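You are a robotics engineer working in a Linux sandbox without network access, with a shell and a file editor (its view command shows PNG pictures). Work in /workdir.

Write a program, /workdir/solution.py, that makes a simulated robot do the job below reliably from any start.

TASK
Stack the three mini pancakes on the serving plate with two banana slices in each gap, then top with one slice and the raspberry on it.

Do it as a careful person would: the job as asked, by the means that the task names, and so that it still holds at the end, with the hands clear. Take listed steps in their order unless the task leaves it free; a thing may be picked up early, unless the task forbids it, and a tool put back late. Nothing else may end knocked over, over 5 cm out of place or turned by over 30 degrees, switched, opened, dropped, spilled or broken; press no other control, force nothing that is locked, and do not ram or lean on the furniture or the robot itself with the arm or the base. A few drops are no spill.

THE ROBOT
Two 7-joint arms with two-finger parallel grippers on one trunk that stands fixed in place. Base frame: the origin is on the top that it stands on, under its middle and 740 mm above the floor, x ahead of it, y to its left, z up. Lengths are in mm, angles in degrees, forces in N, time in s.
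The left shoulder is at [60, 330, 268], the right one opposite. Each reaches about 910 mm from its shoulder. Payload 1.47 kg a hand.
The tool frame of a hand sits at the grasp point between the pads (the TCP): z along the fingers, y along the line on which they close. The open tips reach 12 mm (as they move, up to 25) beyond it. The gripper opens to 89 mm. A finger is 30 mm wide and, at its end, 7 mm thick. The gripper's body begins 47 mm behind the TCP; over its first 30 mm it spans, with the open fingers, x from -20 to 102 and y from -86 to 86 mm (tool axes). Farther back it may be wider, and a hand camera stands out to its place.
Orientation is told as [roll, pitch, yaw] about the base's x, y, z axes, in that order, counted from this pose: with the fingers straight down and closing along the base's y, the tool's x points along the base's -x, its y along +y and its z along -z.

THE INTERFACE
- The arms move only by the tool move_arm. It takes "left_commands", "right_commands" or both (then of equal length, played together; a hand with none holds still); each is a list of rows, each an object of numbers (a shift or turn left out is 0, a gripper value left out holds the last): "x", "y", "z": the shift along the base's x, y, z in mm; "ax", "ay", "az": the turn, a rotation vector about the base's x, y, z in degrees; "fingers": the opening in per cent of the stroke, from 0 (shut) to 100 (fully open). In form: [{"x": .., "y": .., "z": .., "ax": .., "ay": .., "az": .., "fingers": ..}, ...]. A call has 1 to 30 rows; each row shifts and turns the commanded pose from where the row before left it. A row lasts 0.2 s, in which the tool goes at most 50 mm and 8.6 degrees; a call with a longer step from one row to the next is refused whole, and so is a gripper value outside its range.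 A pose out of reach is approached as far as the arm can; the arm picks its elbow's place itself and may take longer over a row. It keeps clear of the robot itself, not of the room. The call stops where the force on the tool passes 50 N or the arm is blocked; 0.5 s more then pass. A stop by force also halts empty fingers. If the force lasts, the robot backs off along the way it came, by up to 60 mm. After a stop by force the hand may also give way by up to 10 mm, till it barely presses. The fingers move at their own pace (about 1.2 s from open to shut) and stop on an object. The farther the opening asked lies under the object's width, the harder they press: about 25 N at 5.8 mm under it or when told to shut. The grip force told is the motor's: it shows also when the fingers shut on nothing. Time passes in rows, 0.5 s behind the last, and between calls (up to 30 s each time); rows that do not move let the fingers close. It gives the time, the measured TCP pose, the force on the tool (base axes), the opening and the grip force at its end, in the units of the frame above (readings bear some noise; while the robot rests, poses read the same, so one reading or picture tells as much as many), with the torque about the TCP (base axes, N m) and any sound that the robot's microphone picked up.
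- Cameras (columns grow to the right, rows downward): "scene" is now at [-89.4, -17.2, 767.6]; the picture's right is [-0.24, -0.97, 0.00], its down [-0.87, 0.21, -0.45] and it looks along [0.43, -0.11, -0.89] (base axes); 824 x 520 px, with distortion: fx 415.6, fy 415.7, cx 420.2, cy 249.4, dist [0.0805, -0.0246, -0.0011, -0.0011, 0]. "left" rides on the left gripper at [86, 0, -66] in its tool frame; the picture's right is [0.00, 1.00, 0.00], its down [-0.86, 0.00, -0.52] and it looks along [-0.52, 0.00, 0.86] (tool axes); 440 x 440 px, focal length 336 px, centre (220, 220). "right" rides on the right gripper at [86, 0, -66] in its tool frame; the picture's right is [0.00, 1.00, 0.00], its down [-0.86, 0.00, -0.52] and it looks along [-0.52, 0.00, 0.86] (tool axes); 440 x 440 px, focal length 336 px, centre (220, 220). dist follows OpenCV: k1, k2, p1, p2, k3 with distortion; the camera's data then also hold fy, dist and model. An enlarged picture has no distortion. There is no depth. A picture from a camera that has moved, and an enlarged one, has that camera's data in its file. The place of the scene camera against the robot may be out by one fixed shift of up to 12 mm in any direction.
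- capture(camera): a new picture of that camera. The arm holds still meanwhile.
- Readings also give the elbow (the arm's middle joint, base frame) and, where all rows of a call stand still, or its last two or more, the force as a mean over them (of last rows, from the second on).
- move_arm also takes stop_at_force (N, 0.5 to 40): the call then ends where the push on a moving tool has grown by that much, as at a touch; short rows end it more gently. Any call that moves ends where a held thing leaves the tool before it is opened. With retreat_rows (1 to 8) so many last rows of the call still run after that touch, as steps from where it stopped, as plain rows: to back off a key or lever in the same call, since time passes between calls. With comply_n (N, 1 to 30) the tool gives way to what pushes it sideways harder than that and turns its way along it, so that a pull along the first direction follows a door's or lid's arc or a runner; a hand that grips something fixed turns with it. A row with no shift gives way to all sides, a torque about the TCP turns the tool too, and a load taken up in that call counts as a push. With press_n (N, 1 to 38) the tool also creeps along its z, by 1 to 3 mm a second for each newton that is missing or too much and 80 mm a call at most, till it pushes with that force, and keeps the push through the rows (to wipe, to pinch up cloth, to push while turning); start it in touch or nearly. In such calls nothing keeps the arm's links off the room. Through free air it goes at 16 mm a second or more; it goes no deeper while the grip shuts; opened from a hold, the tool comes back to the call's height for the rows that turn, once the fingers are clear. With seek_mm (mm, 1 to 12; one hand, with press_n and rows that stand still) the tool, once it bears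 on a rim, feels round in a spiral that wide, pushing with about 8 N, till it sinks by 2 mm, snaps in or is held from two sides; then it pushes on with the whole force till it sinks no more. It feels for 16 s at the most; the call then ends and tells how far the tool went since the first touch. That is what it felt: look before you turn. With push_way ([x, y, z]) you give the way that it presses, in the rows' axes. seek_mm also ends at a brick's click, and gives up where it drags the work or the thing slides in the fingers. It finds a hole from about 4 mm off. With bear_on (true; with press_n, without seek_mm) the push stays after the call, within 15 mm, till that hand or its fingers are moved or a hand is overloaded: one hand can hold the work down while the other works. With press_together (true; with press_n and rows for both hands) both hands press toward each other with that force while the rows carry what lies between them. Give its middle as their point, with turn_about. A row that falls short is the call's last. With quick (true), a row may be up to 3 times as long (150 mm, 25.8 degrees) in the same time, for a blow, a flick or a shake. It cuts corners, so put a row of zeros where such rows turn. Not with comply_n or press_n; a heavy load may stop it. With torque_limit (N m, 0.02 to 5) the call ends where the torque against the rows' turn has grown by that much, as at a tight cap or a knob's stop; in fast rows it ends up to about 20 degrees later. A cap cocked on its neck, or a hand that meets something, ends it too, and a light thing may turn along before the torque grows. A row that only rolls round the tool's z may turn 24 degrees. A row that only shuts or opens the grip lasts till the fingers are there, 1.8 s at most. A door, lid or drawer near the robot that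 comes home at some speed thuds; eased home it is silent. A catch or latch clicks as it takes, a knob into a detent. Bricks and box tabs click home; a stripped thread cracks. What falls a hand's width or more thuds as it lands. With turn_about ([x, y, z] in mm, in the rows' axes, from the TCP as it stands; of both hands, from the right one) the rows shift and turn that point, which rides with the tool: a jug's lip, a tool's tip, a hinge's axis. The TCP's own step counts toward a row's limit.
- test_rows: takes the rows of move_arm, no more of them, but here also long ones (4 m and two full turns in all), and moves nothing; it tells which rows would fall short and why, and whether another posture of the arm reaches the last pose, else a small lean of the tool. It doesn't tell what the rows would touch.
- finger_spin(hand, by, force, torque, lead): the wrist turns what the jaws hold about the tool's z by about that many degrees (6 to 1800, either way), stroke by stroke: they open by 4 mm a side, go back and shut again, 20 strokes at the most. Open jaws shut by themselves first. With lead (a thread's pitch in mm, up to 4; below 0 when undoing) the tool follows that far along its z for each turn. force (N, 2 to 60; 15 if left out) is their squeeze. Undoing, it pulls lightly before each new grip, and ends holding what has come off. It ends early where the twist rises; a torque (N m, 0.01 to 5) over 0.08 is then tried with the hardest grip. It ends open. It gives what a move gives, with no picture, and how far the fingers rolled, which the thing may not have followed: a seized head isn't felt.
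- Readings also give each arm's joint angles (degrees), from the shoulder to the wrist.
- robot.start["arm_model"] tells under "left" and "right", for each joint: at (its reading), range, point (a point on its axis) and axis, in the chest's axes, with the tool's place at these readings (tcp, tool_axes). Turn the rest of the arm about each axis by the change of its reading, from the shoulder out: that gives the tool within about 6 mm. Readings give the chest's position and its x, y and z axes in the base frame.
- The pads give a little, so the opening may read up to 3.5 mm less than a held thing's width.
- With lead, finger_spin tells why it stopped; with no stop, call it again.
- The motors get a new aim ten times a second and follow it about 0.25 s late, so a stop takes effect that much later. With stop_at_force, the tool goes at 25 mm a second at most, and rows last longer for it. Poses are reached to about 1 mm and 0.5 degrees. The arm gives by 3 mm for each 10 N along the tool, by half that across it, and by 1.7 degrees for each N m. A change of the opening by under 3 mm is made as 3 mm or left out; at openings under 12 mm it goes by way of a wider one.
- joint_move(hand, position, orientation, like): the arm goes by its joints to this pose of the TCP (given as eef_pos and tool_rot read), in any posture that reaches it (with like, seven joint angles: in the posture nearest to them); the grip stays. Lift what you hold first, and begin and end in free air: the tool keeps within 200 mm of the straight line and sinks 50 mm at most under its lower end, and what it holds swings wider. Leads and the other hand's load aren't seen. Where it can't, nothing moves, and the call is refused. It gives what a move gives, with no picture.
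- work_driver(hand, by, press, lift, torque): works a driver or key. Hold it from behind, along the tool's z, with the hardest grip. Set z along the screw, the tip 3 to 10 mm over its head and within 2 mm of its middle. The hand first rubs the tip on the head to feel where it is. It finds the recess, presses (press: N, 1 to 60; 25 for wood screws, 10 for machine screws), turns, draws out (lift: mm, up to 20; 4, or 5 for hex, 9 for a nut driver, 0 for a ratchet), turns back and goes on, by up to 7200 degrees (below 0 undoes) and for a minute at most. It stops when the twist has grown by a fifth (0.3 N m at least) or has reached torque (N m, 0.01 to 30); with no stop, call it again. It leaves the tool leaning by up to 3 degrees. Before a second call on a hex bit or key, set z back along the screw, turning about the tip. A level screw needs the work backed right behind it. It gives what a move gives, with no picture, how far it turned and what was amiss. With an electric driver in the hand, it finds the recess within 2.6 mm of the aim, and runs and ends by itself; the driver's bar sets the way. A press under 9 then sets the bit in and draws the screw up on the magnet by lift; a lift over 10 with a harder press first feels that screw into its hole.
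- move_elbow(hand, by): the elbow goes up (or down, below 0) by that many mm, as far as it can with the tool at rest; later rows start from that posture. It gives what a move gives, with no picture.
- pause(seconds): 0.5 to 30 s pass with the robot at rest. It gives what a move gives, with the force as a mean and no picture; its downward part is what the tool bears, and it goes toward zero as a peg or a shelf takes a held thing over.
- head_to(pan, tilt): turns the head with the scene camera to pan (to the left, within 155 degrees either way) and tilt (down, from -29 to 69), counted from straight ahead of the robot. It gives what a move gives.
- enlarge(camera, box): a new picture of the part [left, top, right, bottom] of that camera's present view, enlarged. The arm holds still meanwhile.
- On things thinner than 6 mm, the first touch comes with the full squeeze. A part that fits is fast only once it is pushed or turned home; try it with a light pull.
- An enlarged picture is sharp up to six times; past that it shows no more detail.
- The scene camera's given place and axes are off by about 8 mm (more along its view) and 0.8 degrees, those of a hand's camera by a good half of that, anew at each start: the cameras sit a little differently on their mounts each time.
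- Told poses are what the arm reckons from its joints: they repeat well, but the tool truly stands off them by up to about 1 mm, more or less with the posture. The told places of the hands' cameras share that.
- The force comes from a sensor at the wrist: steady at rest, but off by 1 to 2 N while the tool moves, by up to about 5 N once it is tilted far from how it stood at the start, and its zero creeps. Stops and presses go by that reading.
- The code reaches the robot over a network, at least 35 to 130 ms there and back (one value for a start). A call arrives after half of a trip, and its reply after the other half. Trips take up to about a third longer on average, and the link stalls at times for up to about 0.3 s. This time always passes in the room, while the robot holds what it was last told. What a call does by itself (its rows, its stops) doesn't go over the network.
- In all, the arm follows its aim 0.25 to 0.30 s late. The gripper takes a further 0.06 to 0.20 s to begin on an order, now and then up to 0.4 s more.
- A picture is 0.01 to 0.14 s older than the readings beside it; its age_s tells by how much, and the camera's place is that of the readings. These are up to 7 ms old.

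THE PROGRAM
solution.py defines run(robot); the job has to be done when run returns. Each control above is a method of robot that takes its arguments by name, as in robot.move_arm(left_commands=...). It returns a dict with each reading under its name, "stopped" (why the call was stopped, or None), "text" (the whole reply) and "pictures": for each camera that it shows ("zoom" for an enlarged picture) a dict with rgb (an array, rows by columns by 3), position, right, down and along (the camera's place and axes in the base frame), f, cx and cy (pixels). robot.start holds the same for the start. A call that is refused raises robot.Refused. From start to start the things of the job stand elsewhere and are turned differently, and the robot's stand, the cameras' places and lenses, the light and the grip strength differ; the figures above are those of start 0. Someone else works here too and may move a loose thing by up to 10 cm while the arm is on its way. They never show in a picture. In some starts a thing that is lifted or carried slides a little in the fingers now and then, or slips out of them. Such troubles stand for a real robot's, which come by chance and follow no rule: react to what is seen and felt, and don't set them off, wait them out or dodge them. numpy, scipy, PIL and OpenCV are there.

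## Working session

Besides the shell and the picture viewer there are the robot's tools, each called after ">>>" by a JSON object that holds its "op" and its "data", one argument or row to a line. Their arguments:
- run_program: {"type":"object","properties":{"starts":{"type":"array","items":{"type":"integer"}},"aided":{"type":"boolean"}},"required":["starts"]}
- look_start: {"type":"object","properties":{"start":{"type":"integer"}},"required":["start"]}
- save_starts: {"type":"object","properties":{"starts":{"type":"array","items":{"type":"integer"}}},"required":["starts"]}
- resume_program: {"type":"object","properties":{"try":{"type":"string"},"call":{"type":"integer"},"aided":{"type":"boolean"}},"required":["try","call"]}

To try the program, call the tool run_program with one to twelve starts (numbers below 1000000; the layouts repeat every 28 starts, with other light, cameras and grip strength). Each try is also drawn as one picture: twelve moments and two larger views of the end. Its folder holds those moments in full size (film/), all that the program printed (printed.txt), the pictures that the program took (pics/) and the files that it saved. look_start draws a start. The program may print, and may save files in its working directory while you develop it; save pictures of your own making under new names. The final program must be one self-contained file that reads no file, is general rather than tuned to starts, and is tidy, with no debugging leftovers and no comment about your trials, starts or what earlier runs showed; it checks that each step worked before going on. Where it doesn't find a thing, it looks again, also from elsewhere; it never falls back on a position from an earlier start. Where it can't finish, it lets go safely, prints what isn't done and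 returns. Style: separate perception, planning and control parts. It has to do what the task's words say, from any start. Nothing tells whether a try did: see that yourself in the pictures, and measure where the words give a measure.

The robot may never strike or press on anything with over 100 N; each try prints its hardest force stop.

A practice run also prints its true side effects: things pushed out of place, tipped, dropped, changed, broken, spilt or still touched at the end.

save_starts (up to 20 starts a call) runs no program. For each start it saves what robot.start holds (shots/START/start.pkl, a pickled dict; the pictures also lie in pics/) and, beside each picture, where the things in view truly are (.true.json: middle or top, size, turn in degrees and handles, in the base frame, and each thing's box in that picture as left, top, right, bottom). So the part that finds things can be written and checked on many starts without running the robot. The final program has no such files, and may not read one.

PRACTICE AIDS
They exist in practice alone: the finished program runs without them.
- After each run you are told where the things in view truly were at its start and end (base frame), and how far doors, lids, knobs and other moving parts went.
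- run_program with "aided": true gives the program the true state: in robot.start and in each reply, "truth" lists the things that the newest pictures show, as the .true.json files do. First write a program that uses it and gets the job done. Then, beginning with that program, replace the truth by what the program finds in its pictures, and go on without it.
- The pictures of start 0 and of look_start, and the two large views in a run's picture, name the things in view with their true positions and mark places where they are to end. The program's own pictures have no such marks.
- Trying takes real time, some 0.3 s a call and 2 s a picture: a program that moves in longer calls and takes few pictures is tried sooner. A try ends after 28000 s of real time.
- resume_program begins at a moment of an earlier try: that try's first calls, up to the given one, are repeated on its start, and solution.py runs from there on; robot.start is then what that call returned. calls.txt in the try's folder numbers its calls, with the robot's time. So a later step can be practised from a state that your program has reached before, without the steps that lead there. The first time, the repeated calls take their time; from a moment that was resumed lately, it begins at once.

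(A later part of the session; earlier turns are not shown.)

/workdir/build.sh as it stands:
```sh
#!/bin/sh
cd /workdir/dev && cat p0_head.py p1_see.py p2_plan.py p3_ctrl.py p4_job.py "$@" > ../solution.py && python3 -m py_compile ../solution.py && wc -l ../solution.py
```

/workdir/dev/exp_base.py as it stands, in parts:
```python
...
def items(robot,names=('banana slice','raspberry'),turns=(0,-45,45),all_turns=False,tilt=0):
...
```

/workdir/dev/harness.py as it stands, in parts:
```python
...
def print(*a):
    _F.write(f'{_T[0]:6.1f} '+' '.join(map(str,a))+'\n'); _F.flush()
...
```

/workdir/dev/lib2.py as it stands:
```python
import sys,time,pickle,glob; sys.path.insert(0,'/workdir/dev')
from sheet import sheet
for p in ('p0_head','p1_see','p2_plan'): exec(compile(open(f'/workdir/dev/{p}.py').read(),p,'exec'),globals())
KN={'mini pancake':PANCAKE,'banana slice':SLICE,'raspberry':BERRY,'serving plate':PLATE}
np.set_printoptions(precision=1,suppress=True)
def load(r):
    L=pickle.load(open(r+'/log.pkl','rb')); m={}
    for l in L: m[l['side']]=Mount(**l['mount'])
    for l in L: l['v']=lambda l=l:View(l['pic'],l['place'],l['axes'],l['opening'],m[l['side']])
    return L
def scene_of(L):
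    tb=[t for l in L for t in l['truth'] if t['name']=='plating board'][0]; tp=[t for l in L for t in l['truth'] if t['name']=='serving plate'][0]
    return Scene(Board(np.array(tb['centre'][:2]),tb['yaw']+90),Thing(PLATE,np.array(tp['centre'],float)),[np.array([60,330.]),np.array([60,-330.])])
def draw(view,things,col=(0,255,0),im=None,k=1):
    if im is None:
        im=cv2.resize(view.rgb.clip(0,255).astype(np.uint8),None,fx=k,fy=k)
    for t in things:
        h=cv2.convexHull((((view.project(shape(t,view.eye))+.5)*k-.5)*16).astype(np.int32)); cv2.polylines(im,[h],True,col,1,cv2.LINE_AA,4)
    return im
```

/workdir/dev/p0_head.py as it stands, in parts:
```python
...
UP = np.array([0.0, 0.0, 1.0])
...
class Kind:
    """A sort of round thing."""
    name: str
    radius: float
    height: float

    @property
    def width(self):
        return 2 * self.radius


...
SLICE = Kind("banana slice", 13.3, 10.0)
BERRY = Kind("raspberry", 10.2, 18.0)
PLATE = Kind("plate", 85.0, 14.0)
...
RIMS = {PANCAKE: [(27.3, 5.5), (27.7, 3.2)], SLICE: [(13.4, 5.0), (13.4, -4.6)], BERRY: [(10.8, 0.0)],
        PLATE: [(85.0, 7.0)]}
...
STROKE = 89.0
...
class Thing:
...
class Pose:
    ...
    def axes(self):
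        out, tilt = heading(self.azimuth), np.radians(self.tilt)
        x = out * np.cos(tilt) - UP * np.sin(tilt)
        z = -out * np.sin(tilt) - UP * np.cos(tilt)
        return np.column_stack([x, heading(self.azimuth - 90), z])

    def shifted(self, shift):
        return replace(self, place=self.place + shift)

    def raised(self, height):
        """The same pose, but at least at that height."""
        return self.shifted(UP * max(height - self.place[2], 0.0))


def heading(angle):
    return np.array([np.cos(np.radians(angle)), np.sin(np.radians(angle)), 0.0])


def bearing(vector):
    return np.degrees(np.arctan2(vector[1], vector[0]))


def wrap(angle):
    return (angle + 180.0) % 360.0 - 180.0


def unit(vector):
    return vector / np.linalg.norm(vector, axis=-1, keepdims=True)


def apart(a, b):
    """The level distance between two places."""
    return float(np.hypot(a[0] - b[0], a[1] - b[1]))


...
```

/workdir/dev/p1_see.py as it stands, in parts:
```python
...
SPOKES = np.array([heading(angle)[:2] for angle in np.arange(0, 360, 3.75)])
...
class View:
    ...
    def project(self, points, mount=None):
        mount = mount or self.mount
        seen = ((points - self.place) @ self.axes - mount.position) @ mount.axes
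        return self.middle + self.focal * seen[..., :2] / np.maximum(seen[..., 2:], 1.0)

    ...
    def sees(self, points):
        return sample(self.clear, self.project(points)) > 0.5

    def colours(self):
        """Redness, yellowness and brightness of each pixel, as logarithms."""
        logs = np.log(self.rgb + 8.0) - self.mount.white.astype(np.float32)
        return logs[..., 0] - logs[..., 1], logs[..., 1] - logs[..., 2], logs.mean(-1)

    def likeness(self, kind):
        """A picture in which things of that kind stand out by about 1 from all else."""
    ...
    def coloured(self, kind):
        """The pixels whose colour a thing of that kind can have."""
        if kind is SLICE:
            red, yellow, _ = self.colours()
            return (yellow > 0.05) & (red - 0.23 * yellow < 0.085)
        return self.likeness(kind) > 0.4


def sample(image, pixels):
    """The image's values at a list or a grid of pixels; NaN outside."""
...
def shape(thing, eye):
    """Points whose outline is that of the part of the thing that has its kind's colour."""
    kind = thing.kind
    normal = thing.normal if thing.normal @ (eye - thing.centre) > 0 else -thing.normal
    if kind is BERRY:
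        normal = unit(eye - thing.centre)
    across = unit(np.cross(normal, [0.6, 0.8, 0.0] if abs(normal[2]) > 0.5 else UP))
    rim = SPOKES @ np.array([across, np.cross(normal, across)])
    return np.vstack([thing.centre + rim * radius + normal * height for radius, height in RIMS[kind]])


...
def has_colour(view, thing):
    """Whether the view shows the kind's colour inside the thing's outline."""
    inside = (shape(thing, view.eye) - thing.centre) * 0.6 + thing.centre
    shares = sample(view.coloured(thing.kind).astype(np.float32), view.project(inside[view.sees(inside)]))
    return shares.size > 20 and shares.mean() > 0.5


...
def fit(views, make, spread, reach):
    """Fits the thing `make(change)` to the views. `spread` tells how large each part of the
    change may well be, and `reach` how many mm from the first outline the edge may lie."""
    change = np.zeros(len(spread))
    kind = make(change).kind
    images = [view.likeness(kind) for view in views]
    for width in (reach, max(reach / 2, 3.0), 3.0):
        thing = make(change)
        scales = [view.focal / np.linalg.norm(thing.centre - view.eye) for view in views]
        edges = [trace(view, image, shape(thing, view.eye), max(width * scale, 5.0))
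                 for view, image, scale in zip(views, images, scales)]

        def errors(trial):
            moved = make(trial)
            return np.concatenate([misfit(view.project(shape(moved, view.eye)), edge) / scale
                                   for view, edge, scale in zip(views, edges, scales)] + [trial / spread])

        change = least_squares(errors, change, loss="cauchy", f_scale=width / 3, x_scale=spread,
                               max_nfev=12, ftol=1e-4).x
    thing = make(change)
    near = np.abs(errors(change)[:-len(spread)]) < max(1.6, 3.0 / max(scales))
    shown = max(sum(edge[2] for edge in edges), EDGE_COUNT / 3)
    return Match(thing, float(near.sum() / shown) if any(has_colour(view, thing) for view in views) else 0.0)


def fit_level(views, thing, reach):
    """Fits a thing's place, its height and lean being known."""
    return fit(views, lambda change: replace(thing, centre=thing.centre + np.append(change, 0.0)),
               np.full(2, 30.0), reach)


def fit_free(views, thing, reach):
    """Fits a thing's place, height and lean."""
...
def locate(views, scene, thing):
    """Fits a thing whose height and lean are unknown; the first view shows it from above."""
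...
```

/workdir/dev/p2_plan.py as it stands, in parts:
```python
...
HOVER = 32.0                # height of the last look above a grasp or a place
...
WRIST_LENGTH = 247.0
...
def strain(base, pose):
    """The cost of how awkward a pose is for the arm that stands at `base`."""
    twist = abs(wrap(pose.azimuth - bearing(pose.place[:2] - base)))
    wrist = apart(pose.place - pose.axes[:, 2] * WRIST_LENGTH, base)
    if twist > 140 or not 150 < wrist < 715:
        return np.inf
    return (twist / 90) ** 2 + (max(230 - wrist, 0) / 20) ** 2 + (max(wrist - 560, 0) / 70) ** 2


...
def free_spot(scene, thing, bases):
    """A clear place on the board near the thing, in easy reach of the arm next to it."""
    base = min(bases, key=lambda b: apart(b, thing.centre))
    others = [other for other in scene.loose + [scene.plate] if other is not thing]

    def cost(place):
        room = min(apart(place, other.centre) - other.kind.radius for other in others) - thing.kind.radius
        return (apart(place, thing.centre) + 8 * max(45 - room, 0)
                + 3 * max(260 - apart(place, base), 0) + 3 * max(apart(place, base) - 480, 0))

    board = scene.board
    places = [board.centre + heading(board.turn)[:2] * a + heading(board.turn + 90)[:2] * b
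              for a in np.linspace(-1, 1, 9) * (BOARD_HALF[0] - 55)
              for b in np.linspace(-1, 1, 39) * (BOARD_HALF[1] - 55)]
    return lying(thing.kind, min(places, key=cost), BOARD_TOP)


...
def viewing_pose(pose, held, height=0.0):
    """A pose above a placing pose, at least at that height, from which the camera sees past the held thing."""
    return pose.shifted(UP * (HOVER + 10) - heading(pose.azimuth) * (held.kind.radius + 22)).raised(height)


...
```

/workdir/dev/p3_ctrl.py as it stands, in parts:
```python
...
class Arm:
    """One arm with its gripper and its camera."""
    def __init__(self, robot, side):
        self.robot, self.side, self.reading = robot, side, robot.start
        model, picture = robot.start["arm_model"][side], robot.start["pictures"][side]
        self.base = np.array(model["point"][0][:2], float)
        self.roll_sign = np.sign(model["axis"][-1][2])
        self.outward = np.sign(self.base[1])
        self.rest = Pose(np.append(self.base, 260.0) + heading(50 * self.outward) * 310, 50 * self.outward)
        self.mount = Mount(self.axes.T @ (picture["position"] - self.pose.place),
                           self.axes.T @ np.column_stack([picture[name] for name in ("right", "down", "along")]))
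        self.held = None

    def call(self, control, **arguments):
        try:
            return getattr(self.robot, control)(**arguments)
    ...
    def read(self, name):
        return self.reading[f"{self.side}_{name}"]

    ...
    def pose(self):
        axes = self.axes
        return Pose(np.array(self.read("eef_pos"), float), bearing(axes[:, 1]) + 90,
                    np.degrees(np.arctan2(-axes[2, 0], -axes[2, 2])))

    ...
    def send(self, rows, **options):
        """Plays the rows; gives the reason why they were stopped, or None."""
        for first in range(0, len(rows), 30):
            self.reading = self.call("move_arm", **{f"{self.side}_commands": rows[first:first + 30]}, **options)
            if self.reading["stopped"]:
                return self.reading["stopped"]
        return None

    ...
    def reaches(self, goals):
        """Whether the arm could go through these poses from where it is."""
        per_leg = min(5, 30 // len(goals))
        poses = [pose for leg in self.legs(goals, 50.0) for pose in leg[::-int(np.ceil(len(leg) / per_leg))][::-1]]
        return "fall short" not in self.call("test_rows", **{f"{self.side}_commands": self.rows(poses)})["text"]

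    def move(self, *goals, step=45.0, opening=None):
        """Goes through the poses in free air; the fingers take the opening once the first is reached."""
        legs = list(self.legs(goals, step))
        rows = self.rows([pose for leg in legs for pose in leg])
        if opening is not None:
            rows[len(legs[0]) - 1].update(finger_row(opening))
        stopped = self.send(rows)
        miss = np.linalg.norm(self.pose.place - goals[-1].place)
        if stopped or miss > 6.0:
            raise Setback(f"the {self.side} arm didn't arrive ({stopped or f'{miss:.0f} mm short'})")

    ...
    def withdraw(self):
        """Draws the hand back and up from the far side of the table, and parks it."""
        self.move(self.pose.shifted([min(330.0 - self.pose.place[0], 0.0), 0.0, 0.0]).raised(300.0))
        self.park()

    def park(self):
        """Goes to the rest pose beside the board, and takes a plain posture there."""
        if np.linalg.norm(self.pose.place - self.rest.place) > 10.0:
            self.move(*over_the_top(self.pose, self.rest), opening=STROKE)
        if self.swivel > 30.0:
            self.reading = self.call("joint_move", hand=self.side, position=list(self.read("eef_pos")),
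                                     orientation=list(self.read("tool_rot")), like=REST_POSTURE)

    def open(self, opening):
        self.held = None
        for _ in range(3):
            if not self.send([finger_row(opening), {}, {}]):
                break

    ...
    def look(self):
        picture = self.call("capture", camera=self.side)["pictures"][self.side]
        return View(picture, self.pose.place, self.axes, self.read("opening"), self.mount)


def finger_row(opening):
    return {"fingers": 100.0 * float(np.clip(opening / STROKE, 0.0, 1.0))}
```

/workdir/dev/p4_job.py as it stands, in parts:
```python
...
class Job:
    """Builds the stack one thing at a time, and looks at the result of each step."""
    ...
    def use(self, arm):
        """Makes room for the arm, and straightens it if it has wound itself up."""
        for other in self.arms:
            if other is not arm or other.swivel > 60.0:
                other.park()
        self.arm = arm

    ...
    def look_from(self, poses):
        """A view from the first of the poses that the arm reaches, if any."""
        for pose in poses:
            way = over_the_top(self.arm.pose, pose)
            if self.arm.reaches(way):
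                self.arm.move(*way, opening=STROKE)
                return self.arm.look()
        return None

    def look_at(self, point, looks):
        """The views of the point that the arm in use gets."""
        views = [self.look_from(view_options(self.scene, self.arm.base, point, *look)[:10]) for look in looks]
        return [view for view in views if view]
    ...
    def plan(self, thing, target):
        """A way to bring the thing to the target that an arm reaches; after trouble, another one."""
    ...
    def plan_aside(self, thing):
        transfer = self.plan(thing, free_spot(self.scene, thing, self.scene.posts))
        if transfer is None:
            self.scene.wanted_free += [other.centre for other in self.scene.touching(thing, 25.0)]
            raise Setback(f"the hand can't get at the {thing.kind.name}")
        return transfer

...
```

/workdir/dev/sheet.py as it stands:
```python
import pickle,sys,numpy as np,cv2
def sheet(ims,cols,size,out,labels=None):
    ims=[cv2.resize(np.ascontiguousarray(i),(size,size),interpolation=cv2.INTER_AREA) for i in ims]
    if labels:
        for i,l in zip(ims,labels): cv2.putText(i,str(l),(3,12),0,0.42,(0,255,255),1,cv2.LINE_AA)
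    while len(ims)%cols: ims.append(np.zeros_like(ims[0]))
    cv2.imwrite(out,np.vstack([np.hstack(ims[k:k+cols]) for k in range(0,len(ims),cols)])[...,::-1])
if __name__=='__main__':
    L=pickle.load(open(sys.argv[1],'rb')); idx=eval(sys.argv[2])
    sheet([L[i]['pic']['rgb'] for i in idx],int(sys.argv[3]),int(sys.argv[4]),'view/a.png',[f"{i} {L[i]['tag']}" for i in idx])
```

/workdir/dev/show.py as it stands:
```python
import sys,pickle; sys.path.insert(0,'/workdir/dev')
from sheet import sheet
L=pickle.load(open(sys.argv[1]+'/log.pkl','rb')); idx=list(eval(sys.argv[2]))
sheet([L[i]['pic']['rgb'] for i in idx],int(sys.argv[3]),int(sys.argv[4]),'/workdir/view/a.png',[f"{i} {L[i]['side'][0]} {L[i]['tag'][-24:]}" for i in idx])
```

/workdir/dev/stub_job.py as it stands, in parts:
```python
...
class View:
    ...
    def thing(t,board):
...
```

```bash
cd /workdir && sed -n '36,62p' runs/024_start9/calls.txt | cut -c1-400; python3 - <<'E'
import pickle,numpy as np
np.set_printoptions(precision=1,suppress=True)
L=pickle.load(open('/workdir/runs/024_start9/log.pkl','rb'))
for l in L: print(l['side'],l['place'],l['n'],np.degrees(np.arctan2(l['axes'][1,1],l['axes'][0,1]))+90)
E
```

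```text
36 46.3 s capture
37 46.4 s test_rows
38 49.7 s move_arm
39 49.8 s capture
40 49.9 s test_rows
41 52.1 s move_arm
42 52.2 s capture
43 57.2 s move_arm
44 57.3 s test_rows
45 62.3 s move_arm
46 62.4 s capture
47 62.5 s test_rows
48 65.8 s move_arm
49 65.9 s capture
50 66.0 s test_rows
51 67.8 s move_arm
52 68.7 s move_arm
53 69.5 s move_arm
54 70.4 s move_arm
55 71.3 s move_arm
56 72.1 s move_arm
57 73.0 s move_arm
58 73.8 s move_arm
59 74.7 s move_arm
60 75.6 s move_arm
61 76.4 s move_arm
62 77.5 s move_arm
left [318.9  58.7 319.8] 8 0.15243803406785617
left [320.9 251.1 320.4] 11 -0.3294125876126799
left [319.3 440.3 320.4] 14 0.3260504755206455
right [320.1 -59.6 319.9] 18 -0.32336561799134245
right [ 320.  -250.9  319.5] 21 0.42184798167939164
right [ 320.  -439.9  320.6] 24 -0.27394952447937726
right [ 256.1 -130.1  271.3] 27 45.52562530941052
right [ 238.2 -134.3  195.5] 30 -34.6444482678323
right [ 293.7 -126.6  188.9] 33 15.668902311551008
right [ 228.2 -158.8  136.9] 36 45.07280997950466
right [ 253.4 -148.1  195. ] 39 125.5181265890572
right [ 246.1 -156.9  139.8] 42 85.30069812673864
left [ 236.4 -112.5  270.5] 46 -68.19579661850938
left [ 258.4 -134.2  194.6] 49 211.77333146915453
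```

View /workdir/runs/024_start9/film.png

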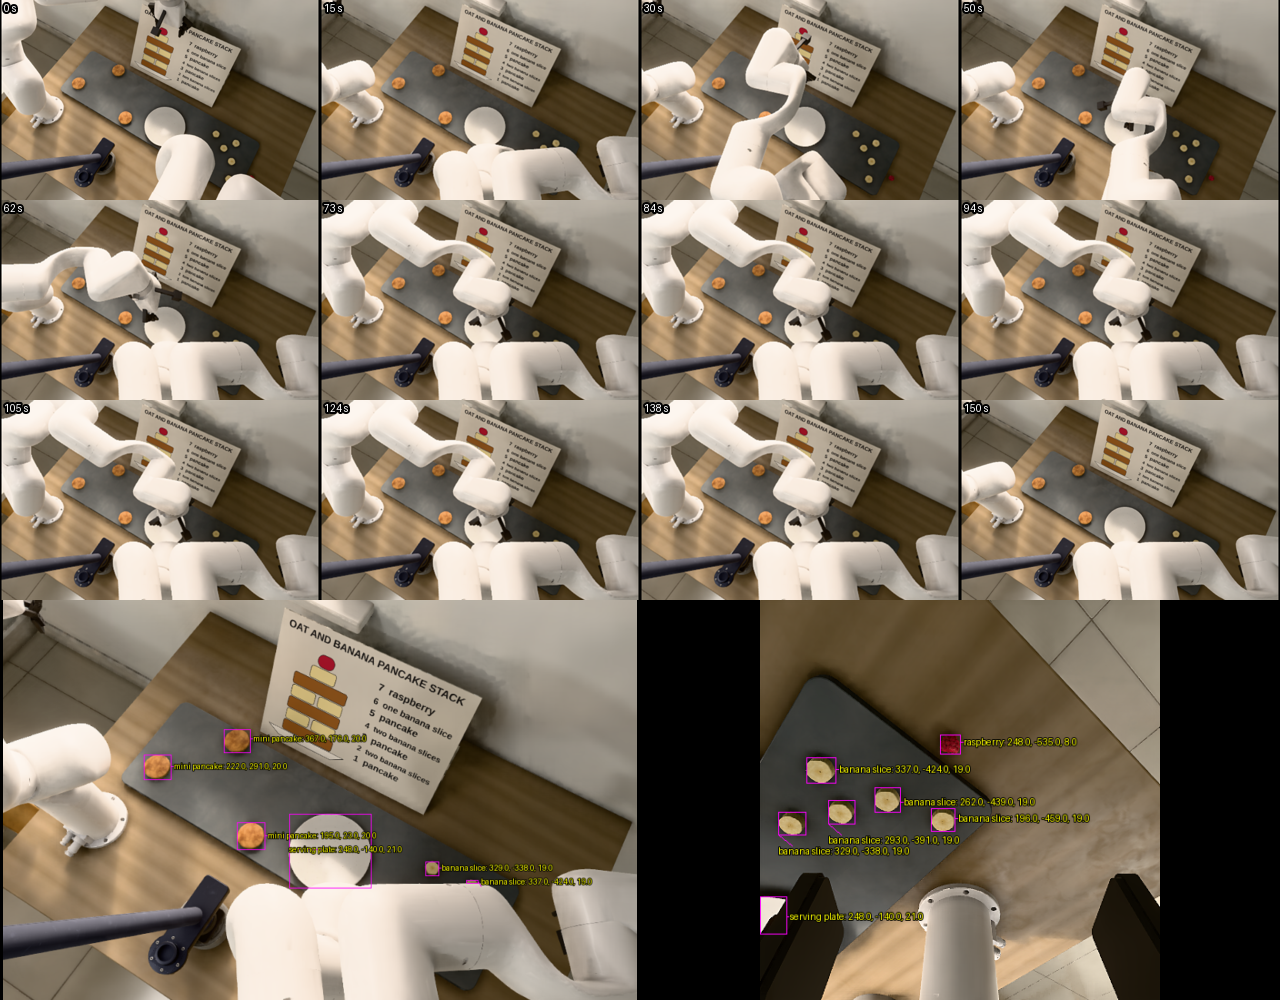

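```bash
cd /workdir && awk '$1>385 && $1<500' runs/024_start15/log.txt | cut -c1-220; python3 dev/show.py runs/024_start15 "range(69,84)" 5 300
```

```text
 395.3    grip pancake True [0.03, 0.07, 0.07, 0.07, 0.5] 56.8
 396.4    fit_held img 71 sup 1.00 slide [ 0.6 -0.6 -0. ] pitch 2 believed err [-0.4 -0.9 -0.3] tilt 1
 396.4    take #377 [-29.9, -37.5, 36.7, 172.8, 32.3, 43.4, -22.6]
 401.4    fit_held img 72 sup 0.00 slide [ 0. -0. -0.] pitch 0 believed err [-28.3  41.9  63.9] tilt 0
 407.7 Looking again: the pancake isn't in the hand.
 417.1    joint_move [-145.0, 498.9, 401.0] [-14.9, 240.9, 541.9] [ 0.1 -0.4  0.3] left [-149.2, 69.6, 129.5, 136.7, -46.9, 99.1, 48.3] -> [-49.9, -33.1, -0.1, 141.6, 0.1, 71.7, -0.2] None
 421.9    follow_plate ok
 424.8    placed? pancake 0.00 [-1.3 -4.3  0. ]
 424.8    inspect #396 img 76 stacked 6 loose 2 top ((<ban [ 386.7 -124.2   56. ] lean 0 err [-0.3 -0.2  0. ] tilt 0>, <ban [ 362.  -140.7   56. ] lean 0 err [0.  0.3 0. ] tilt 0>))
 451.4 Looking again: the banana slice is no longer there.
 458.5    examine (<pan [297.6 335.8  19.5] lean 0 err [ 0.6 -0.2 -0.5] tilt 0>)
 458.5    plan left cost 0.0 pick 1/0 place -56/-0
 464.0    lower 0.6 [0.2, 0.0, 0.1]
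 488.4    grip pancake True [0.1, 0.03, 0.07, 0.03, 0.03, 0.03, 0.7] 56.4
 489.6    fit_held img 86 sup 0.94 slide [0.5 0.  0. ] pitch 3 believed err [ 0.2 -0.   0.5] tilt 1
 489.6    take #457 [-5.7, -32.4, 5.6, 173.7, 5.1, 38.8, -4.0]
 494.6    fit_held img 87 sup 1.00 slide [ 0.6  0.  -0. ] pitch 3 believed err [ 0.8 -0.6  0.4] tilt 0
 494.6    fit_held img 87 sup 1.00 slide [ 0.6  0.  -0. ] pitch 3 believed err [ 0.8 -0.6  0.4] tilt 0
 496.0    fit_held img 88 sup 0.97 slide [ 0.5 -0.  -0. ] pitch 3 believed err [ 0.6 -0.2  0.2] tilt 0
```

View /workdir/view/a.png

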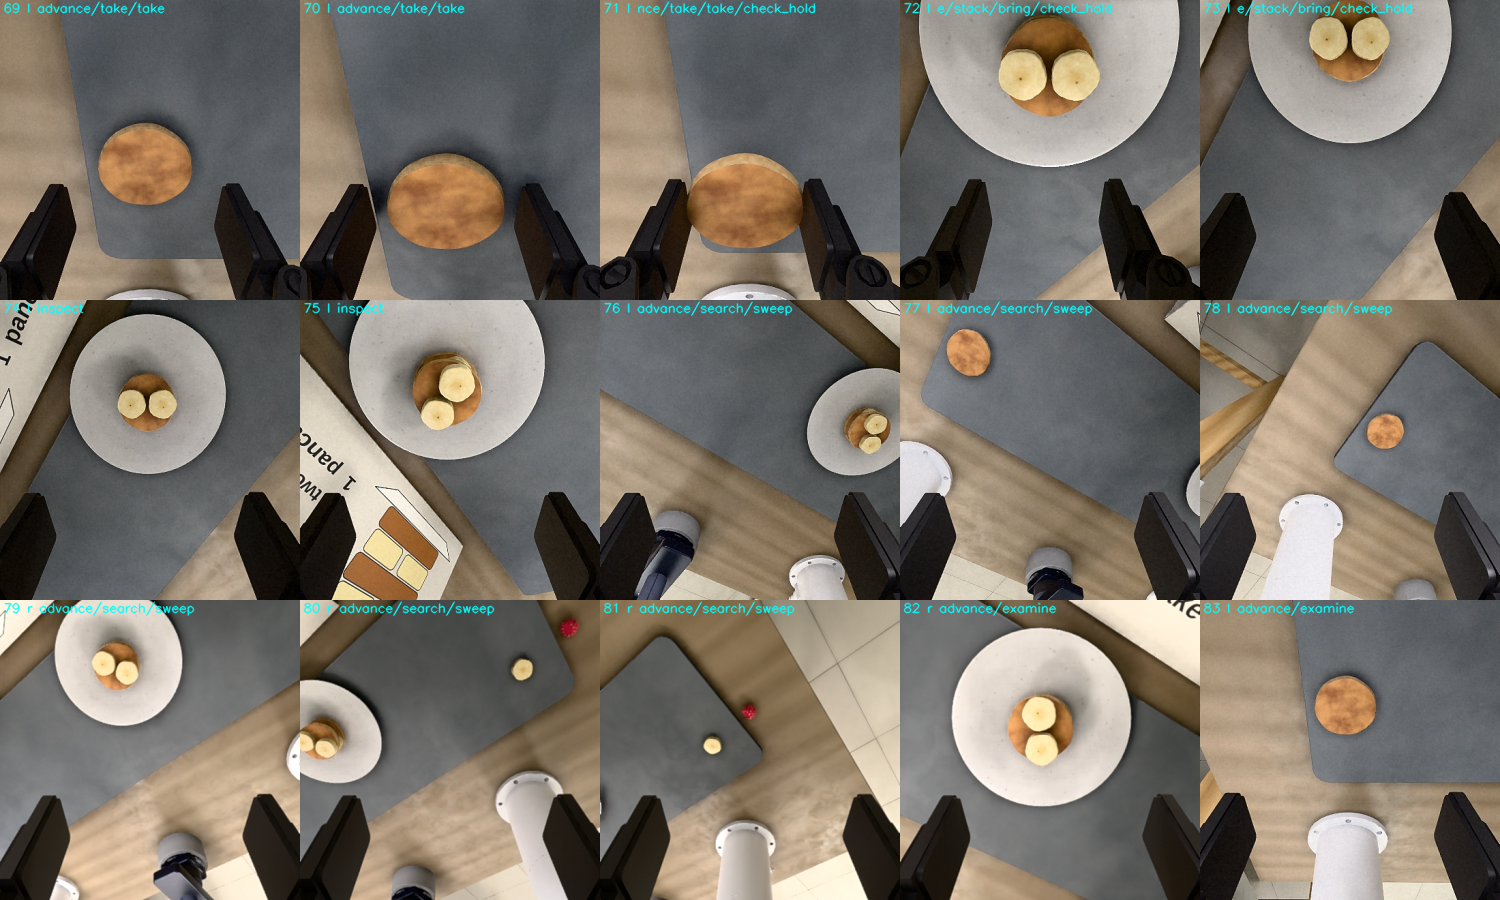

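```bash
cd /workdir/dev && cat > t11.py <<'E'
from lib2 import *
ims=[];lab=[]
for r in ('024_start18','024_start25','024_start15'):
    L=load('/workdir/runs/'+r); s=scene_of(L)
    idx=[i for i,l in enumerate(L) if 'examine' in l['tag']][-3:]
    V=[L[i]['v']() for i in idx]; t=[t for t in L[idx[0]]['truth'] if t['name']=='raspberry'][0]; print(t)
    th=Thing(BERRY,np.array(t['centre'],float)); m=locate(V,s,th); print(m.support,[fit_level([v],m.thing,3.).support for v in V],fit_free(V,m.thing,5.))
    for v in V:
        im=draw(v,[m.thing],k=4); p=(v.project(th.centre)*4).astype(int); im=np.pad(im,((130,130),(130,130),(0,0)))
        ims.append(np.ascontiguousarray(im[p[1]:p[1]+260,p[0]:p[0]+260]))
        im=cv2.resize((v.likeness(BERRY)*255).astype(np.uint8),None,fx=4,fy=4); im=draw(v,[m.thing],k=4,im=np.dstack([im]*3).copy()); im=np.pad(im,((130,130),(130,130),(0,0)))
        ims.append(np.ascontiguousarray(im[p[1]:p[1]+260,p[0]:p[0]+260]))
sheet(ims,6,220,'/workdir/view/a.png',['']*len(ims))
E
python3 t11.py
```

```text
{'name': 'raspberry', 'centre': [318.0, -430.0, 23.0], 'size': [21.0, 20.0, 18.0], 'yaw': 124.0, 'tilt': 0, 'foot_top_z': [14.0, 32.0]}
0.6527777777777778 [0.7291666666666666, 0.9166666666666666, 0.8541666666666666] Match(thing=Thing(kind=Kind(name='raspberry', radius=10.2, height=18.0), centre=array([ 317.7, -428.9,   20.4]), normal=array([0., 0., 1.])), support=0.7291666666666666)
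{'name': 'raspberry', 'centre': [201.0, -528.0, 23.0], 'size': [21.0, 20.0, 18.0], 'yaw': 20.0, 'tilt': 0, 'foot_top_z': [14.0, 32.0]}
0.6875 [0.9583333333333334, 0.9583333333333334, 0.9791666666666666] Match(thing=Thing(kind=Kind(name='raspberry', radius=10.2, height=18.0), centre=array([ 201.5, -528. ,   19.8]), normal=array([0., 0., 1.])), support=0.9027777777777778)
{'name': 'raspberry', 'centre': [292.0, -508.0, 8.0], 'size': [21.0, 20.0, 18.0], 'yaw': 20.0, 'tilt': 124, 'foot_top_z': [-9.0, 25.0]}
0.875 [0.9583333333333334, 0.7916666666666666, 0.9791666666666666] Match(thing=Thing(kind=Kind(name='raspberry', radius=10.2, height=18.0), centre=array([ 291.7, -505.7,    8.2]), normal=array([0., 0., 1.])), support=0.9097222222222222)
```

View /workdir/view/a.png

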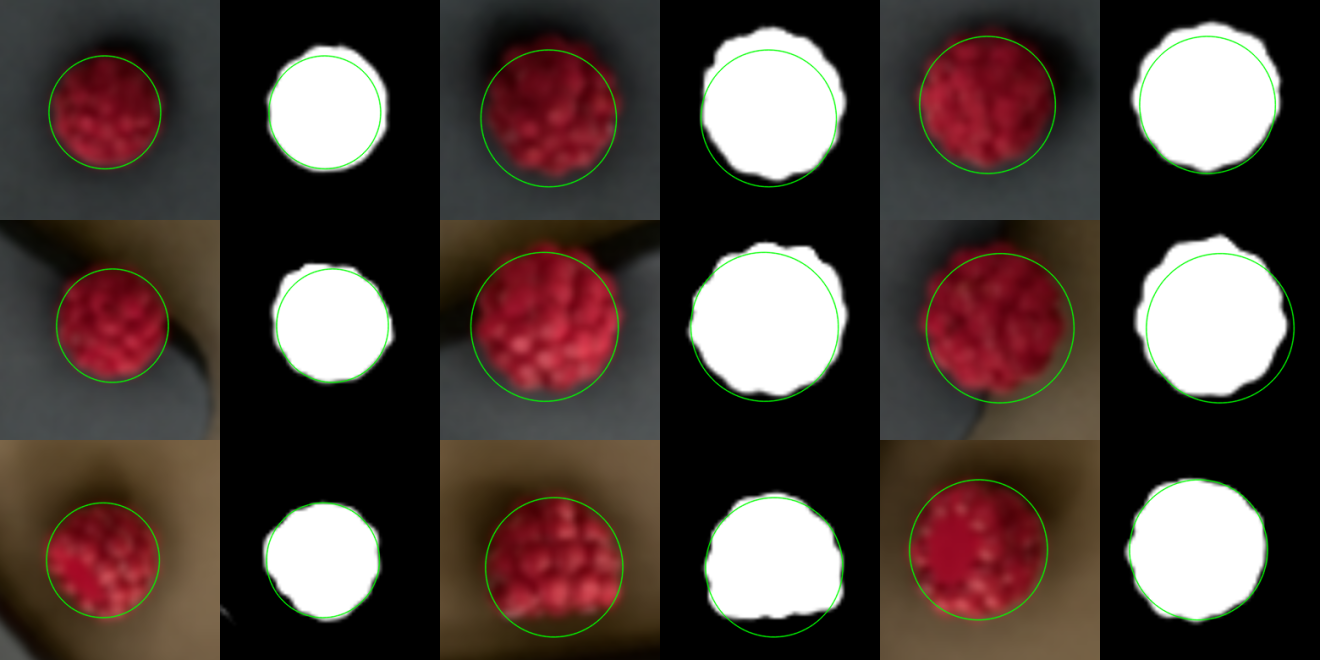

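```bash
cd /workdir/dev && cat > t12.py <<'E'
from lib2 import *
ims=[];lab=[]
for r in sorted(glob.glob('/workdir/runs/02[134]_*')):
    L=load(r); R=[]
    for i,l in enumerate(L):
        if not any(k in l['tag'] for k in('inspect','bring','take','examine')): continue
        v=l['v'](); red,yel,light=v.colours()
        for t in l['truth']:
            if t['name']!='banana slice' or t['tilt']>5: continue
            c=np.array(t['centre'],float)
            if any(u['centre'][2]>c[2]+4 and apart(u['centre'],c)<40 and u['name'] in KN for u in l['truth']): continue
            th=Thing(SLICE,c); ins=(shape(th,v.eye)-c)*.6+c
            if not v.sees(ins).all() or np.linalg.norm(c-v.eye)>260: continue
            px=v.project(ins); R.append((np.median(sample(red-.23*yel,px)),np.median(sample(yel,px)),np.median(sample(light,px)),i,has_colour(v,th)))
    R=np.array(R)
    if len(R): print(r[-11:],len(R),'orange',np.percentile(R[:,0]*100,[0,50,100]),'yellow',np.percentile(R[:,1]*100,[0,50,100]),'light',np.percentile(R[:,2],[0,100]),R[R[:,4]==0][:,:4]*[100,100,1,1])
E
python3 t12.py; cd ..;  python3 dev/show.py runs/024_start18 "range(72,76)" 4 400
```

```text
/021_start0 184 orange [-3.   2.2  2.7] yellow [14.  20.3 49.9] light [4.3 5.5] []
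021_start12 54 orange [-1.6  1.7  2.7] yellow [10.9 25.6 47.4] light [4.4 5.5] []
/023_start0 52 orange [-3.3  1.9  2.5] yellow [12.4 25.1 52.2] light [4.3 5.4] []
023_start18 48 orange [0.5 1.7 2.5] yellow [22.5 30.3 37.5] light [4.5 5.4] []
/023_start5 52 orange [0.8 2.2 6. ] yellow [ 8.9 27.3 41.9] light [4.5 5.4] []
/023_start7 54 orange [0.2 2.4 2.9] yellow [17.6 25.5 34.4] light [4.6 5.4] []
024_start15 61 orange [-8.   1.6  2.3] yellow [19.7 27.2 49.9] light [4.3 5.5] []
024_start16 47 orange [-3.1  2.4  3. ] yellow [18.4 22.9 39.5] light [4.5 5.4] []
024_start18 53 orange [0.7 1.9 2.6] yellow [19.6 29.9 38. ] light [4.4 5.4] []
/024_start2 51 orange [-9.7  1.4  2.8] yellow [13.7 26.2 43.5] light [4.6 5.5] []
024_start23 55 orange [-2.5  1.5  3. ] yellow [13.6 27.  58.5] light [4.1 5.4] []
024_start25 53 orange [-4.4  1.7  2.8] yellow [ 8.8 25.5 33.6] light [4.7 5.5] []
/024_start3 52 orange [0.3 2.5 3.1] yellow [ 9.6 27.5 54.8] light [4.1 5.4] []
```

View /workdir/view/a.png

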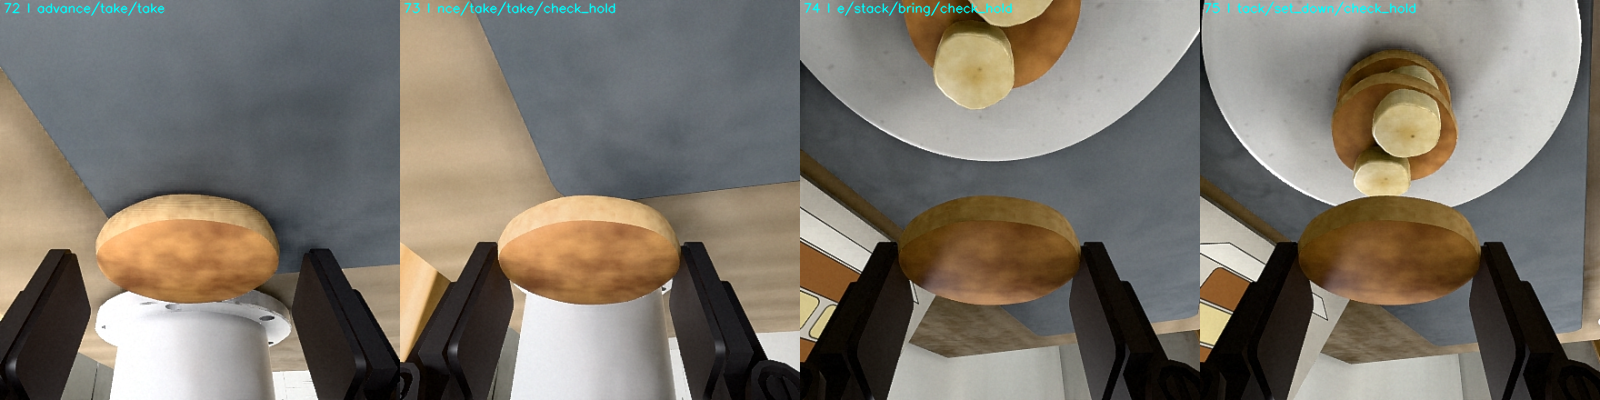

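```bash
cd /workdir/dev && python3 - <<'E'
def sub(f,a,b):
    s=open(f).read(); assert s.count(a)==1,(f,a,s.count(a)); open(f,'w').write(s.replace(a,b))
sub('p0_head.py','''    """A sort of round thing."""
    name: str
    radius: float
    height: float
''','''    """A sort of round thing; its outline is true to within its `roughness`."""
    name: str
    radius: float
    height: float
    roughness: float = 1.6
''')
sub('p0_head.py','BERRY = Kind("raspberry", 10.2, 18.0)','BERRY = Kind("raspberry", 10.2, 18.0, 2.4)')
sub('p1_see.py','''    kind = thing.kind
    normal = thing.normal if thing.normal @ (eye - thing.centre) > 0 else -thing.normal
    if kind is BERRY:
        normal = unit(eye - thing.centre)
    across = unit(np.cross(normal, [0.6, 0.8, 0.0] if abs(normal[2]) > 0.5 else UP))
    rim = SPOKES @ np.array([across, np.cross(normal, across)])
    return np.vstack([thing.centre + rim * radius + normal * height for radius, height in RIMS[kind]])
''','''    centre, normal = thing.centre, thing.normal * np.copysign(1.0, thing.normal @ (eye - thing.centre))
    if thing.kind is BERRY:     # it looks like a ball that sits a little low
        centre, normal = centre - 1.5 * UP, unit(eye - centre)
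    across = unit(np.cross(normal, [0.6, 0.8, 0.0] if abs(normal[2]) > 0.5 else UP))
    rim = SPOKES @ np.array([across, np.cross(normal, across)])
    return np.vstack([centre + rim * radius + normal * height for radius, height in RIMS[thing.kind]])
''')
sub('p1_see.py','max(1.6, 3.0 / max(scales))','max(kind.roughness, 3.0 / max(scales))')
sub('p1_see.py','(yellow > 0.05)','(yellow > 0.04)')
sub('p2_plan.py','''    """The cost of how awkward a pose is for the arm that stands at `base`."""
    twist = abs(wrap(pose.azimuth - bearing(pose.place[:2] - base)))
    wrist = apart(pose.place - pose.axes[:, 2] * WRIST_LENGTH, base)
    if twist > 140 or not 150 < wrist < 715:
        return np.inf
    return (twist / 90) ** 2 + (max(230 - wrist, 0) / 20) ** 2 + (max(wrist - 560, 0) / 70) ** 2
''','''    """The cost of how awkward a pose is for the arm that stands at `base`, opposite the other one."""
    twist = abs(wrap(pose.azimuth - bearing(pose.place[:2] - base)))
    wrist = pose.place - pose.axes[:, 2] * WRIST_LENGTH
    stretch, room = apart(wrist, base), apart(wrist, base * [1, -1])
    if twist > 140 or not 150 < stretch < 715 or room < 190:
        return np.inf
    return ((twist / 90) ** 2 + (max(230 - stretch, 0) / 20) ** 2 + (max(stretch - 560, 0) / 70) ** 2
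            + (max(290 - room, 0) / 35) ** 2)
''')
sub('p2_plan.py','''    """A clear place on the board near the thing, in easy reach of the arm next to it."""
    base = min(bases, key=lambda b: apart(b, thing.centre))
    others''','''    """A clear place on the board near the thing, in easy reach of the arms that stand at `bases`."""
    others''')
sub('p2_plan.py','''        return (apart(place, thing.centre) + 8 * max(45 - room, 0)
                + 3 * max(260 - apart(place, base), 0) + 3 * max(apart(place, base) - 480, 0))
''','''        reach = sum(max(260 - apart(place, base), apart(place, base) - 480, 0) for base in bases)
        return apart(place, thing.centre) + 15 * max(45 - room, 0) + 3 * reach
''')
sub('p2_plan.py','''    return pose.shifted(UP * (HOVER + 10) - heading(pose.azimuth) * (held.kind.radius + 22)).raised(height)
''','''    back = (held.kind.radius + 22) * np.clip(1 - pose.tilt / 30, 0, 1)
    return pose.shifted(UP * (HOVER + 10) - heading(pose.azimuth) * back).raised(height)
''')
sub('p3_ctrl.py','''        self.held = None

    def call''','''        self.held = None
        self.blocked = False

    def call''')
sub('p3_ctrl.py','''        if stopped or miss > 6.0:
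            raise''','''        self.blocked = bool(stopped) or miss > 6.0
        if self.blocked:
            raise''')
sub('p3_ctrl.py','''        """Draws the hand back and up from the far side of the table, and parks it."""
        self.move(self.pose.shifted([min(330.0 - self.pose.place[0], 0.0), 0.0, 0.0]).raised(300.0))
        self.park()
''','''        """Parks the hand; from the far side of the table, it is first drawn back and up."""
        if self.pose.place[0] > 340.0 and not self.blocked:
            self.move(self.pose.shifted([330.0 - self.pose.place[0], 0.0, 0.0]).raised(300.0))
        self.park()
''')
sub('p4_job.py','''        """Makes room for the arm, and straightens it if it has wound itself up."""
        for other in self.arms:
            if other is not arm or other.swivel > 60.0:
''','''        """Makes room for the arm, and straightens it if it was blocked or has wound itself up."""
        for other in self.arms:
            if other is not arm or arm.blocked or arm.swivel > 60.0:
''')
sub('p4_job.py','''            if self.arm.reaches(way):
                self.arm.move(*way, opening=STROKE)
                return self.arm.look()
        return None
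''','''            if self.arm.reaches(way):
                try:
                    self.arm.move(*way, opening=STROKE)
                    return self.arm.look()
                except Setback:
                    self.arm.park()
        return None
''')
sub('p4_job.py','''        transfer = self.plan(thing, free_spot(self.scene, thing, self.scene.posts))
''','''        """A way to lay the thing flat nearby; if it does lie flat, to where either arm gets at it."""
        bases = self.scene.posts if thing.lean == 0 else [self.arm.base]
        transfer = self.plan(thing, free_spot(self.scene, thing, bases))
''')
E
grep -n "set_aside" p4_job.py
```

```text
39:                    self.set_aside()
304:    def set_aside(self):
```

```bash
cd /workdir/dev && cat > faults.py <<'E'

# ---- fault injection (development only)
_SEED=1
_FAULT={}; _CNT=[0]
_mv=Arm.move
def _drop(self):
    o=self.read('opening'); self.send([finger_row(o+7),{},{},{},{}]); self.send([finger_row(o),{},{}])
def move(self,*goals,**k):
    f=_FAULT.get(_CNT[0])
    if f and self.held and 'stack' in _STACK:
        if f[0]=='way' and 'bring' in _STACK:
            del _FAULT[_CNT[0]]; end=goals[-1].place
            n=int(np.argmin([abs(apart(g.place,end)-f[1]) for g in goals]))+1
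            _mv(self,*goals[:n],**k); print('   FAULT drop',self.held.kind.name,f,self.pose.place); _drop(self); goals=goals[n:] or goals[-1:]
        elif f[0]=='top' and 'set_down' in _STACK:
            del _FAULT[_CNT[0]]
            _mv(self,goals[-1].shifted(heading(self.pose.azimuth)*-f[1]),**k); print('   FAULT drop',self.held.kind.name,f,self.pose.place); _drop(self)
    return _mv(self,*goals,**k)
Arm.move=move
_stk=Job.stack
def stack(self):
    _CNT[0]+=1; f=_FAULT.get(_CNT[0])
    if f and f[0]=='plate':
        print('   FAULT',f)
        for t in [self.scene.plate]+self.scene.stacked: t.centre=t.centre+heading(f[2])*f[1]
    return _stk(self)
Job.stack=stack
_sd=Job.set_down
def set_down(self,place):
    f=_FAULT.get(_CNT[0])
    if f and f[0]=='off' and 'stack' in _STACK:
        del _FAULT[_CNT[0]]; print('   FAULT',f,self.arm.held.kind.name); place=place.shifted(heading(f[2])*f[1])
    return _sd(self,place)
Job.set_down=set_down
_run2=run
def run(robot):
    g=np.random.default_rng([_SEED,int(abs(np.sum(robot.start['left_eef_pos'])+np.sum(robot.start['right_eef_pos']))*10)])
    for n in g.choice(np.arange(1,11),3,replace=False):
        k=g.choice(['way','way','way','top','plate','off'])
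        _FAULT[int(n)]=(str(k),round({'way':g.uniform(0,130),'top':g.uniform(0,25),'plate':g.uniform(20,95),'off':g.uniform(7,12)}[k]),round(g.uniform(0,360)))
    print('faults',sorted(_FAULT.items()))
    _run2(robot)
E
cd .. && ./build.sh harness.py faults.py
```

```text
1610 ../solution.py
```

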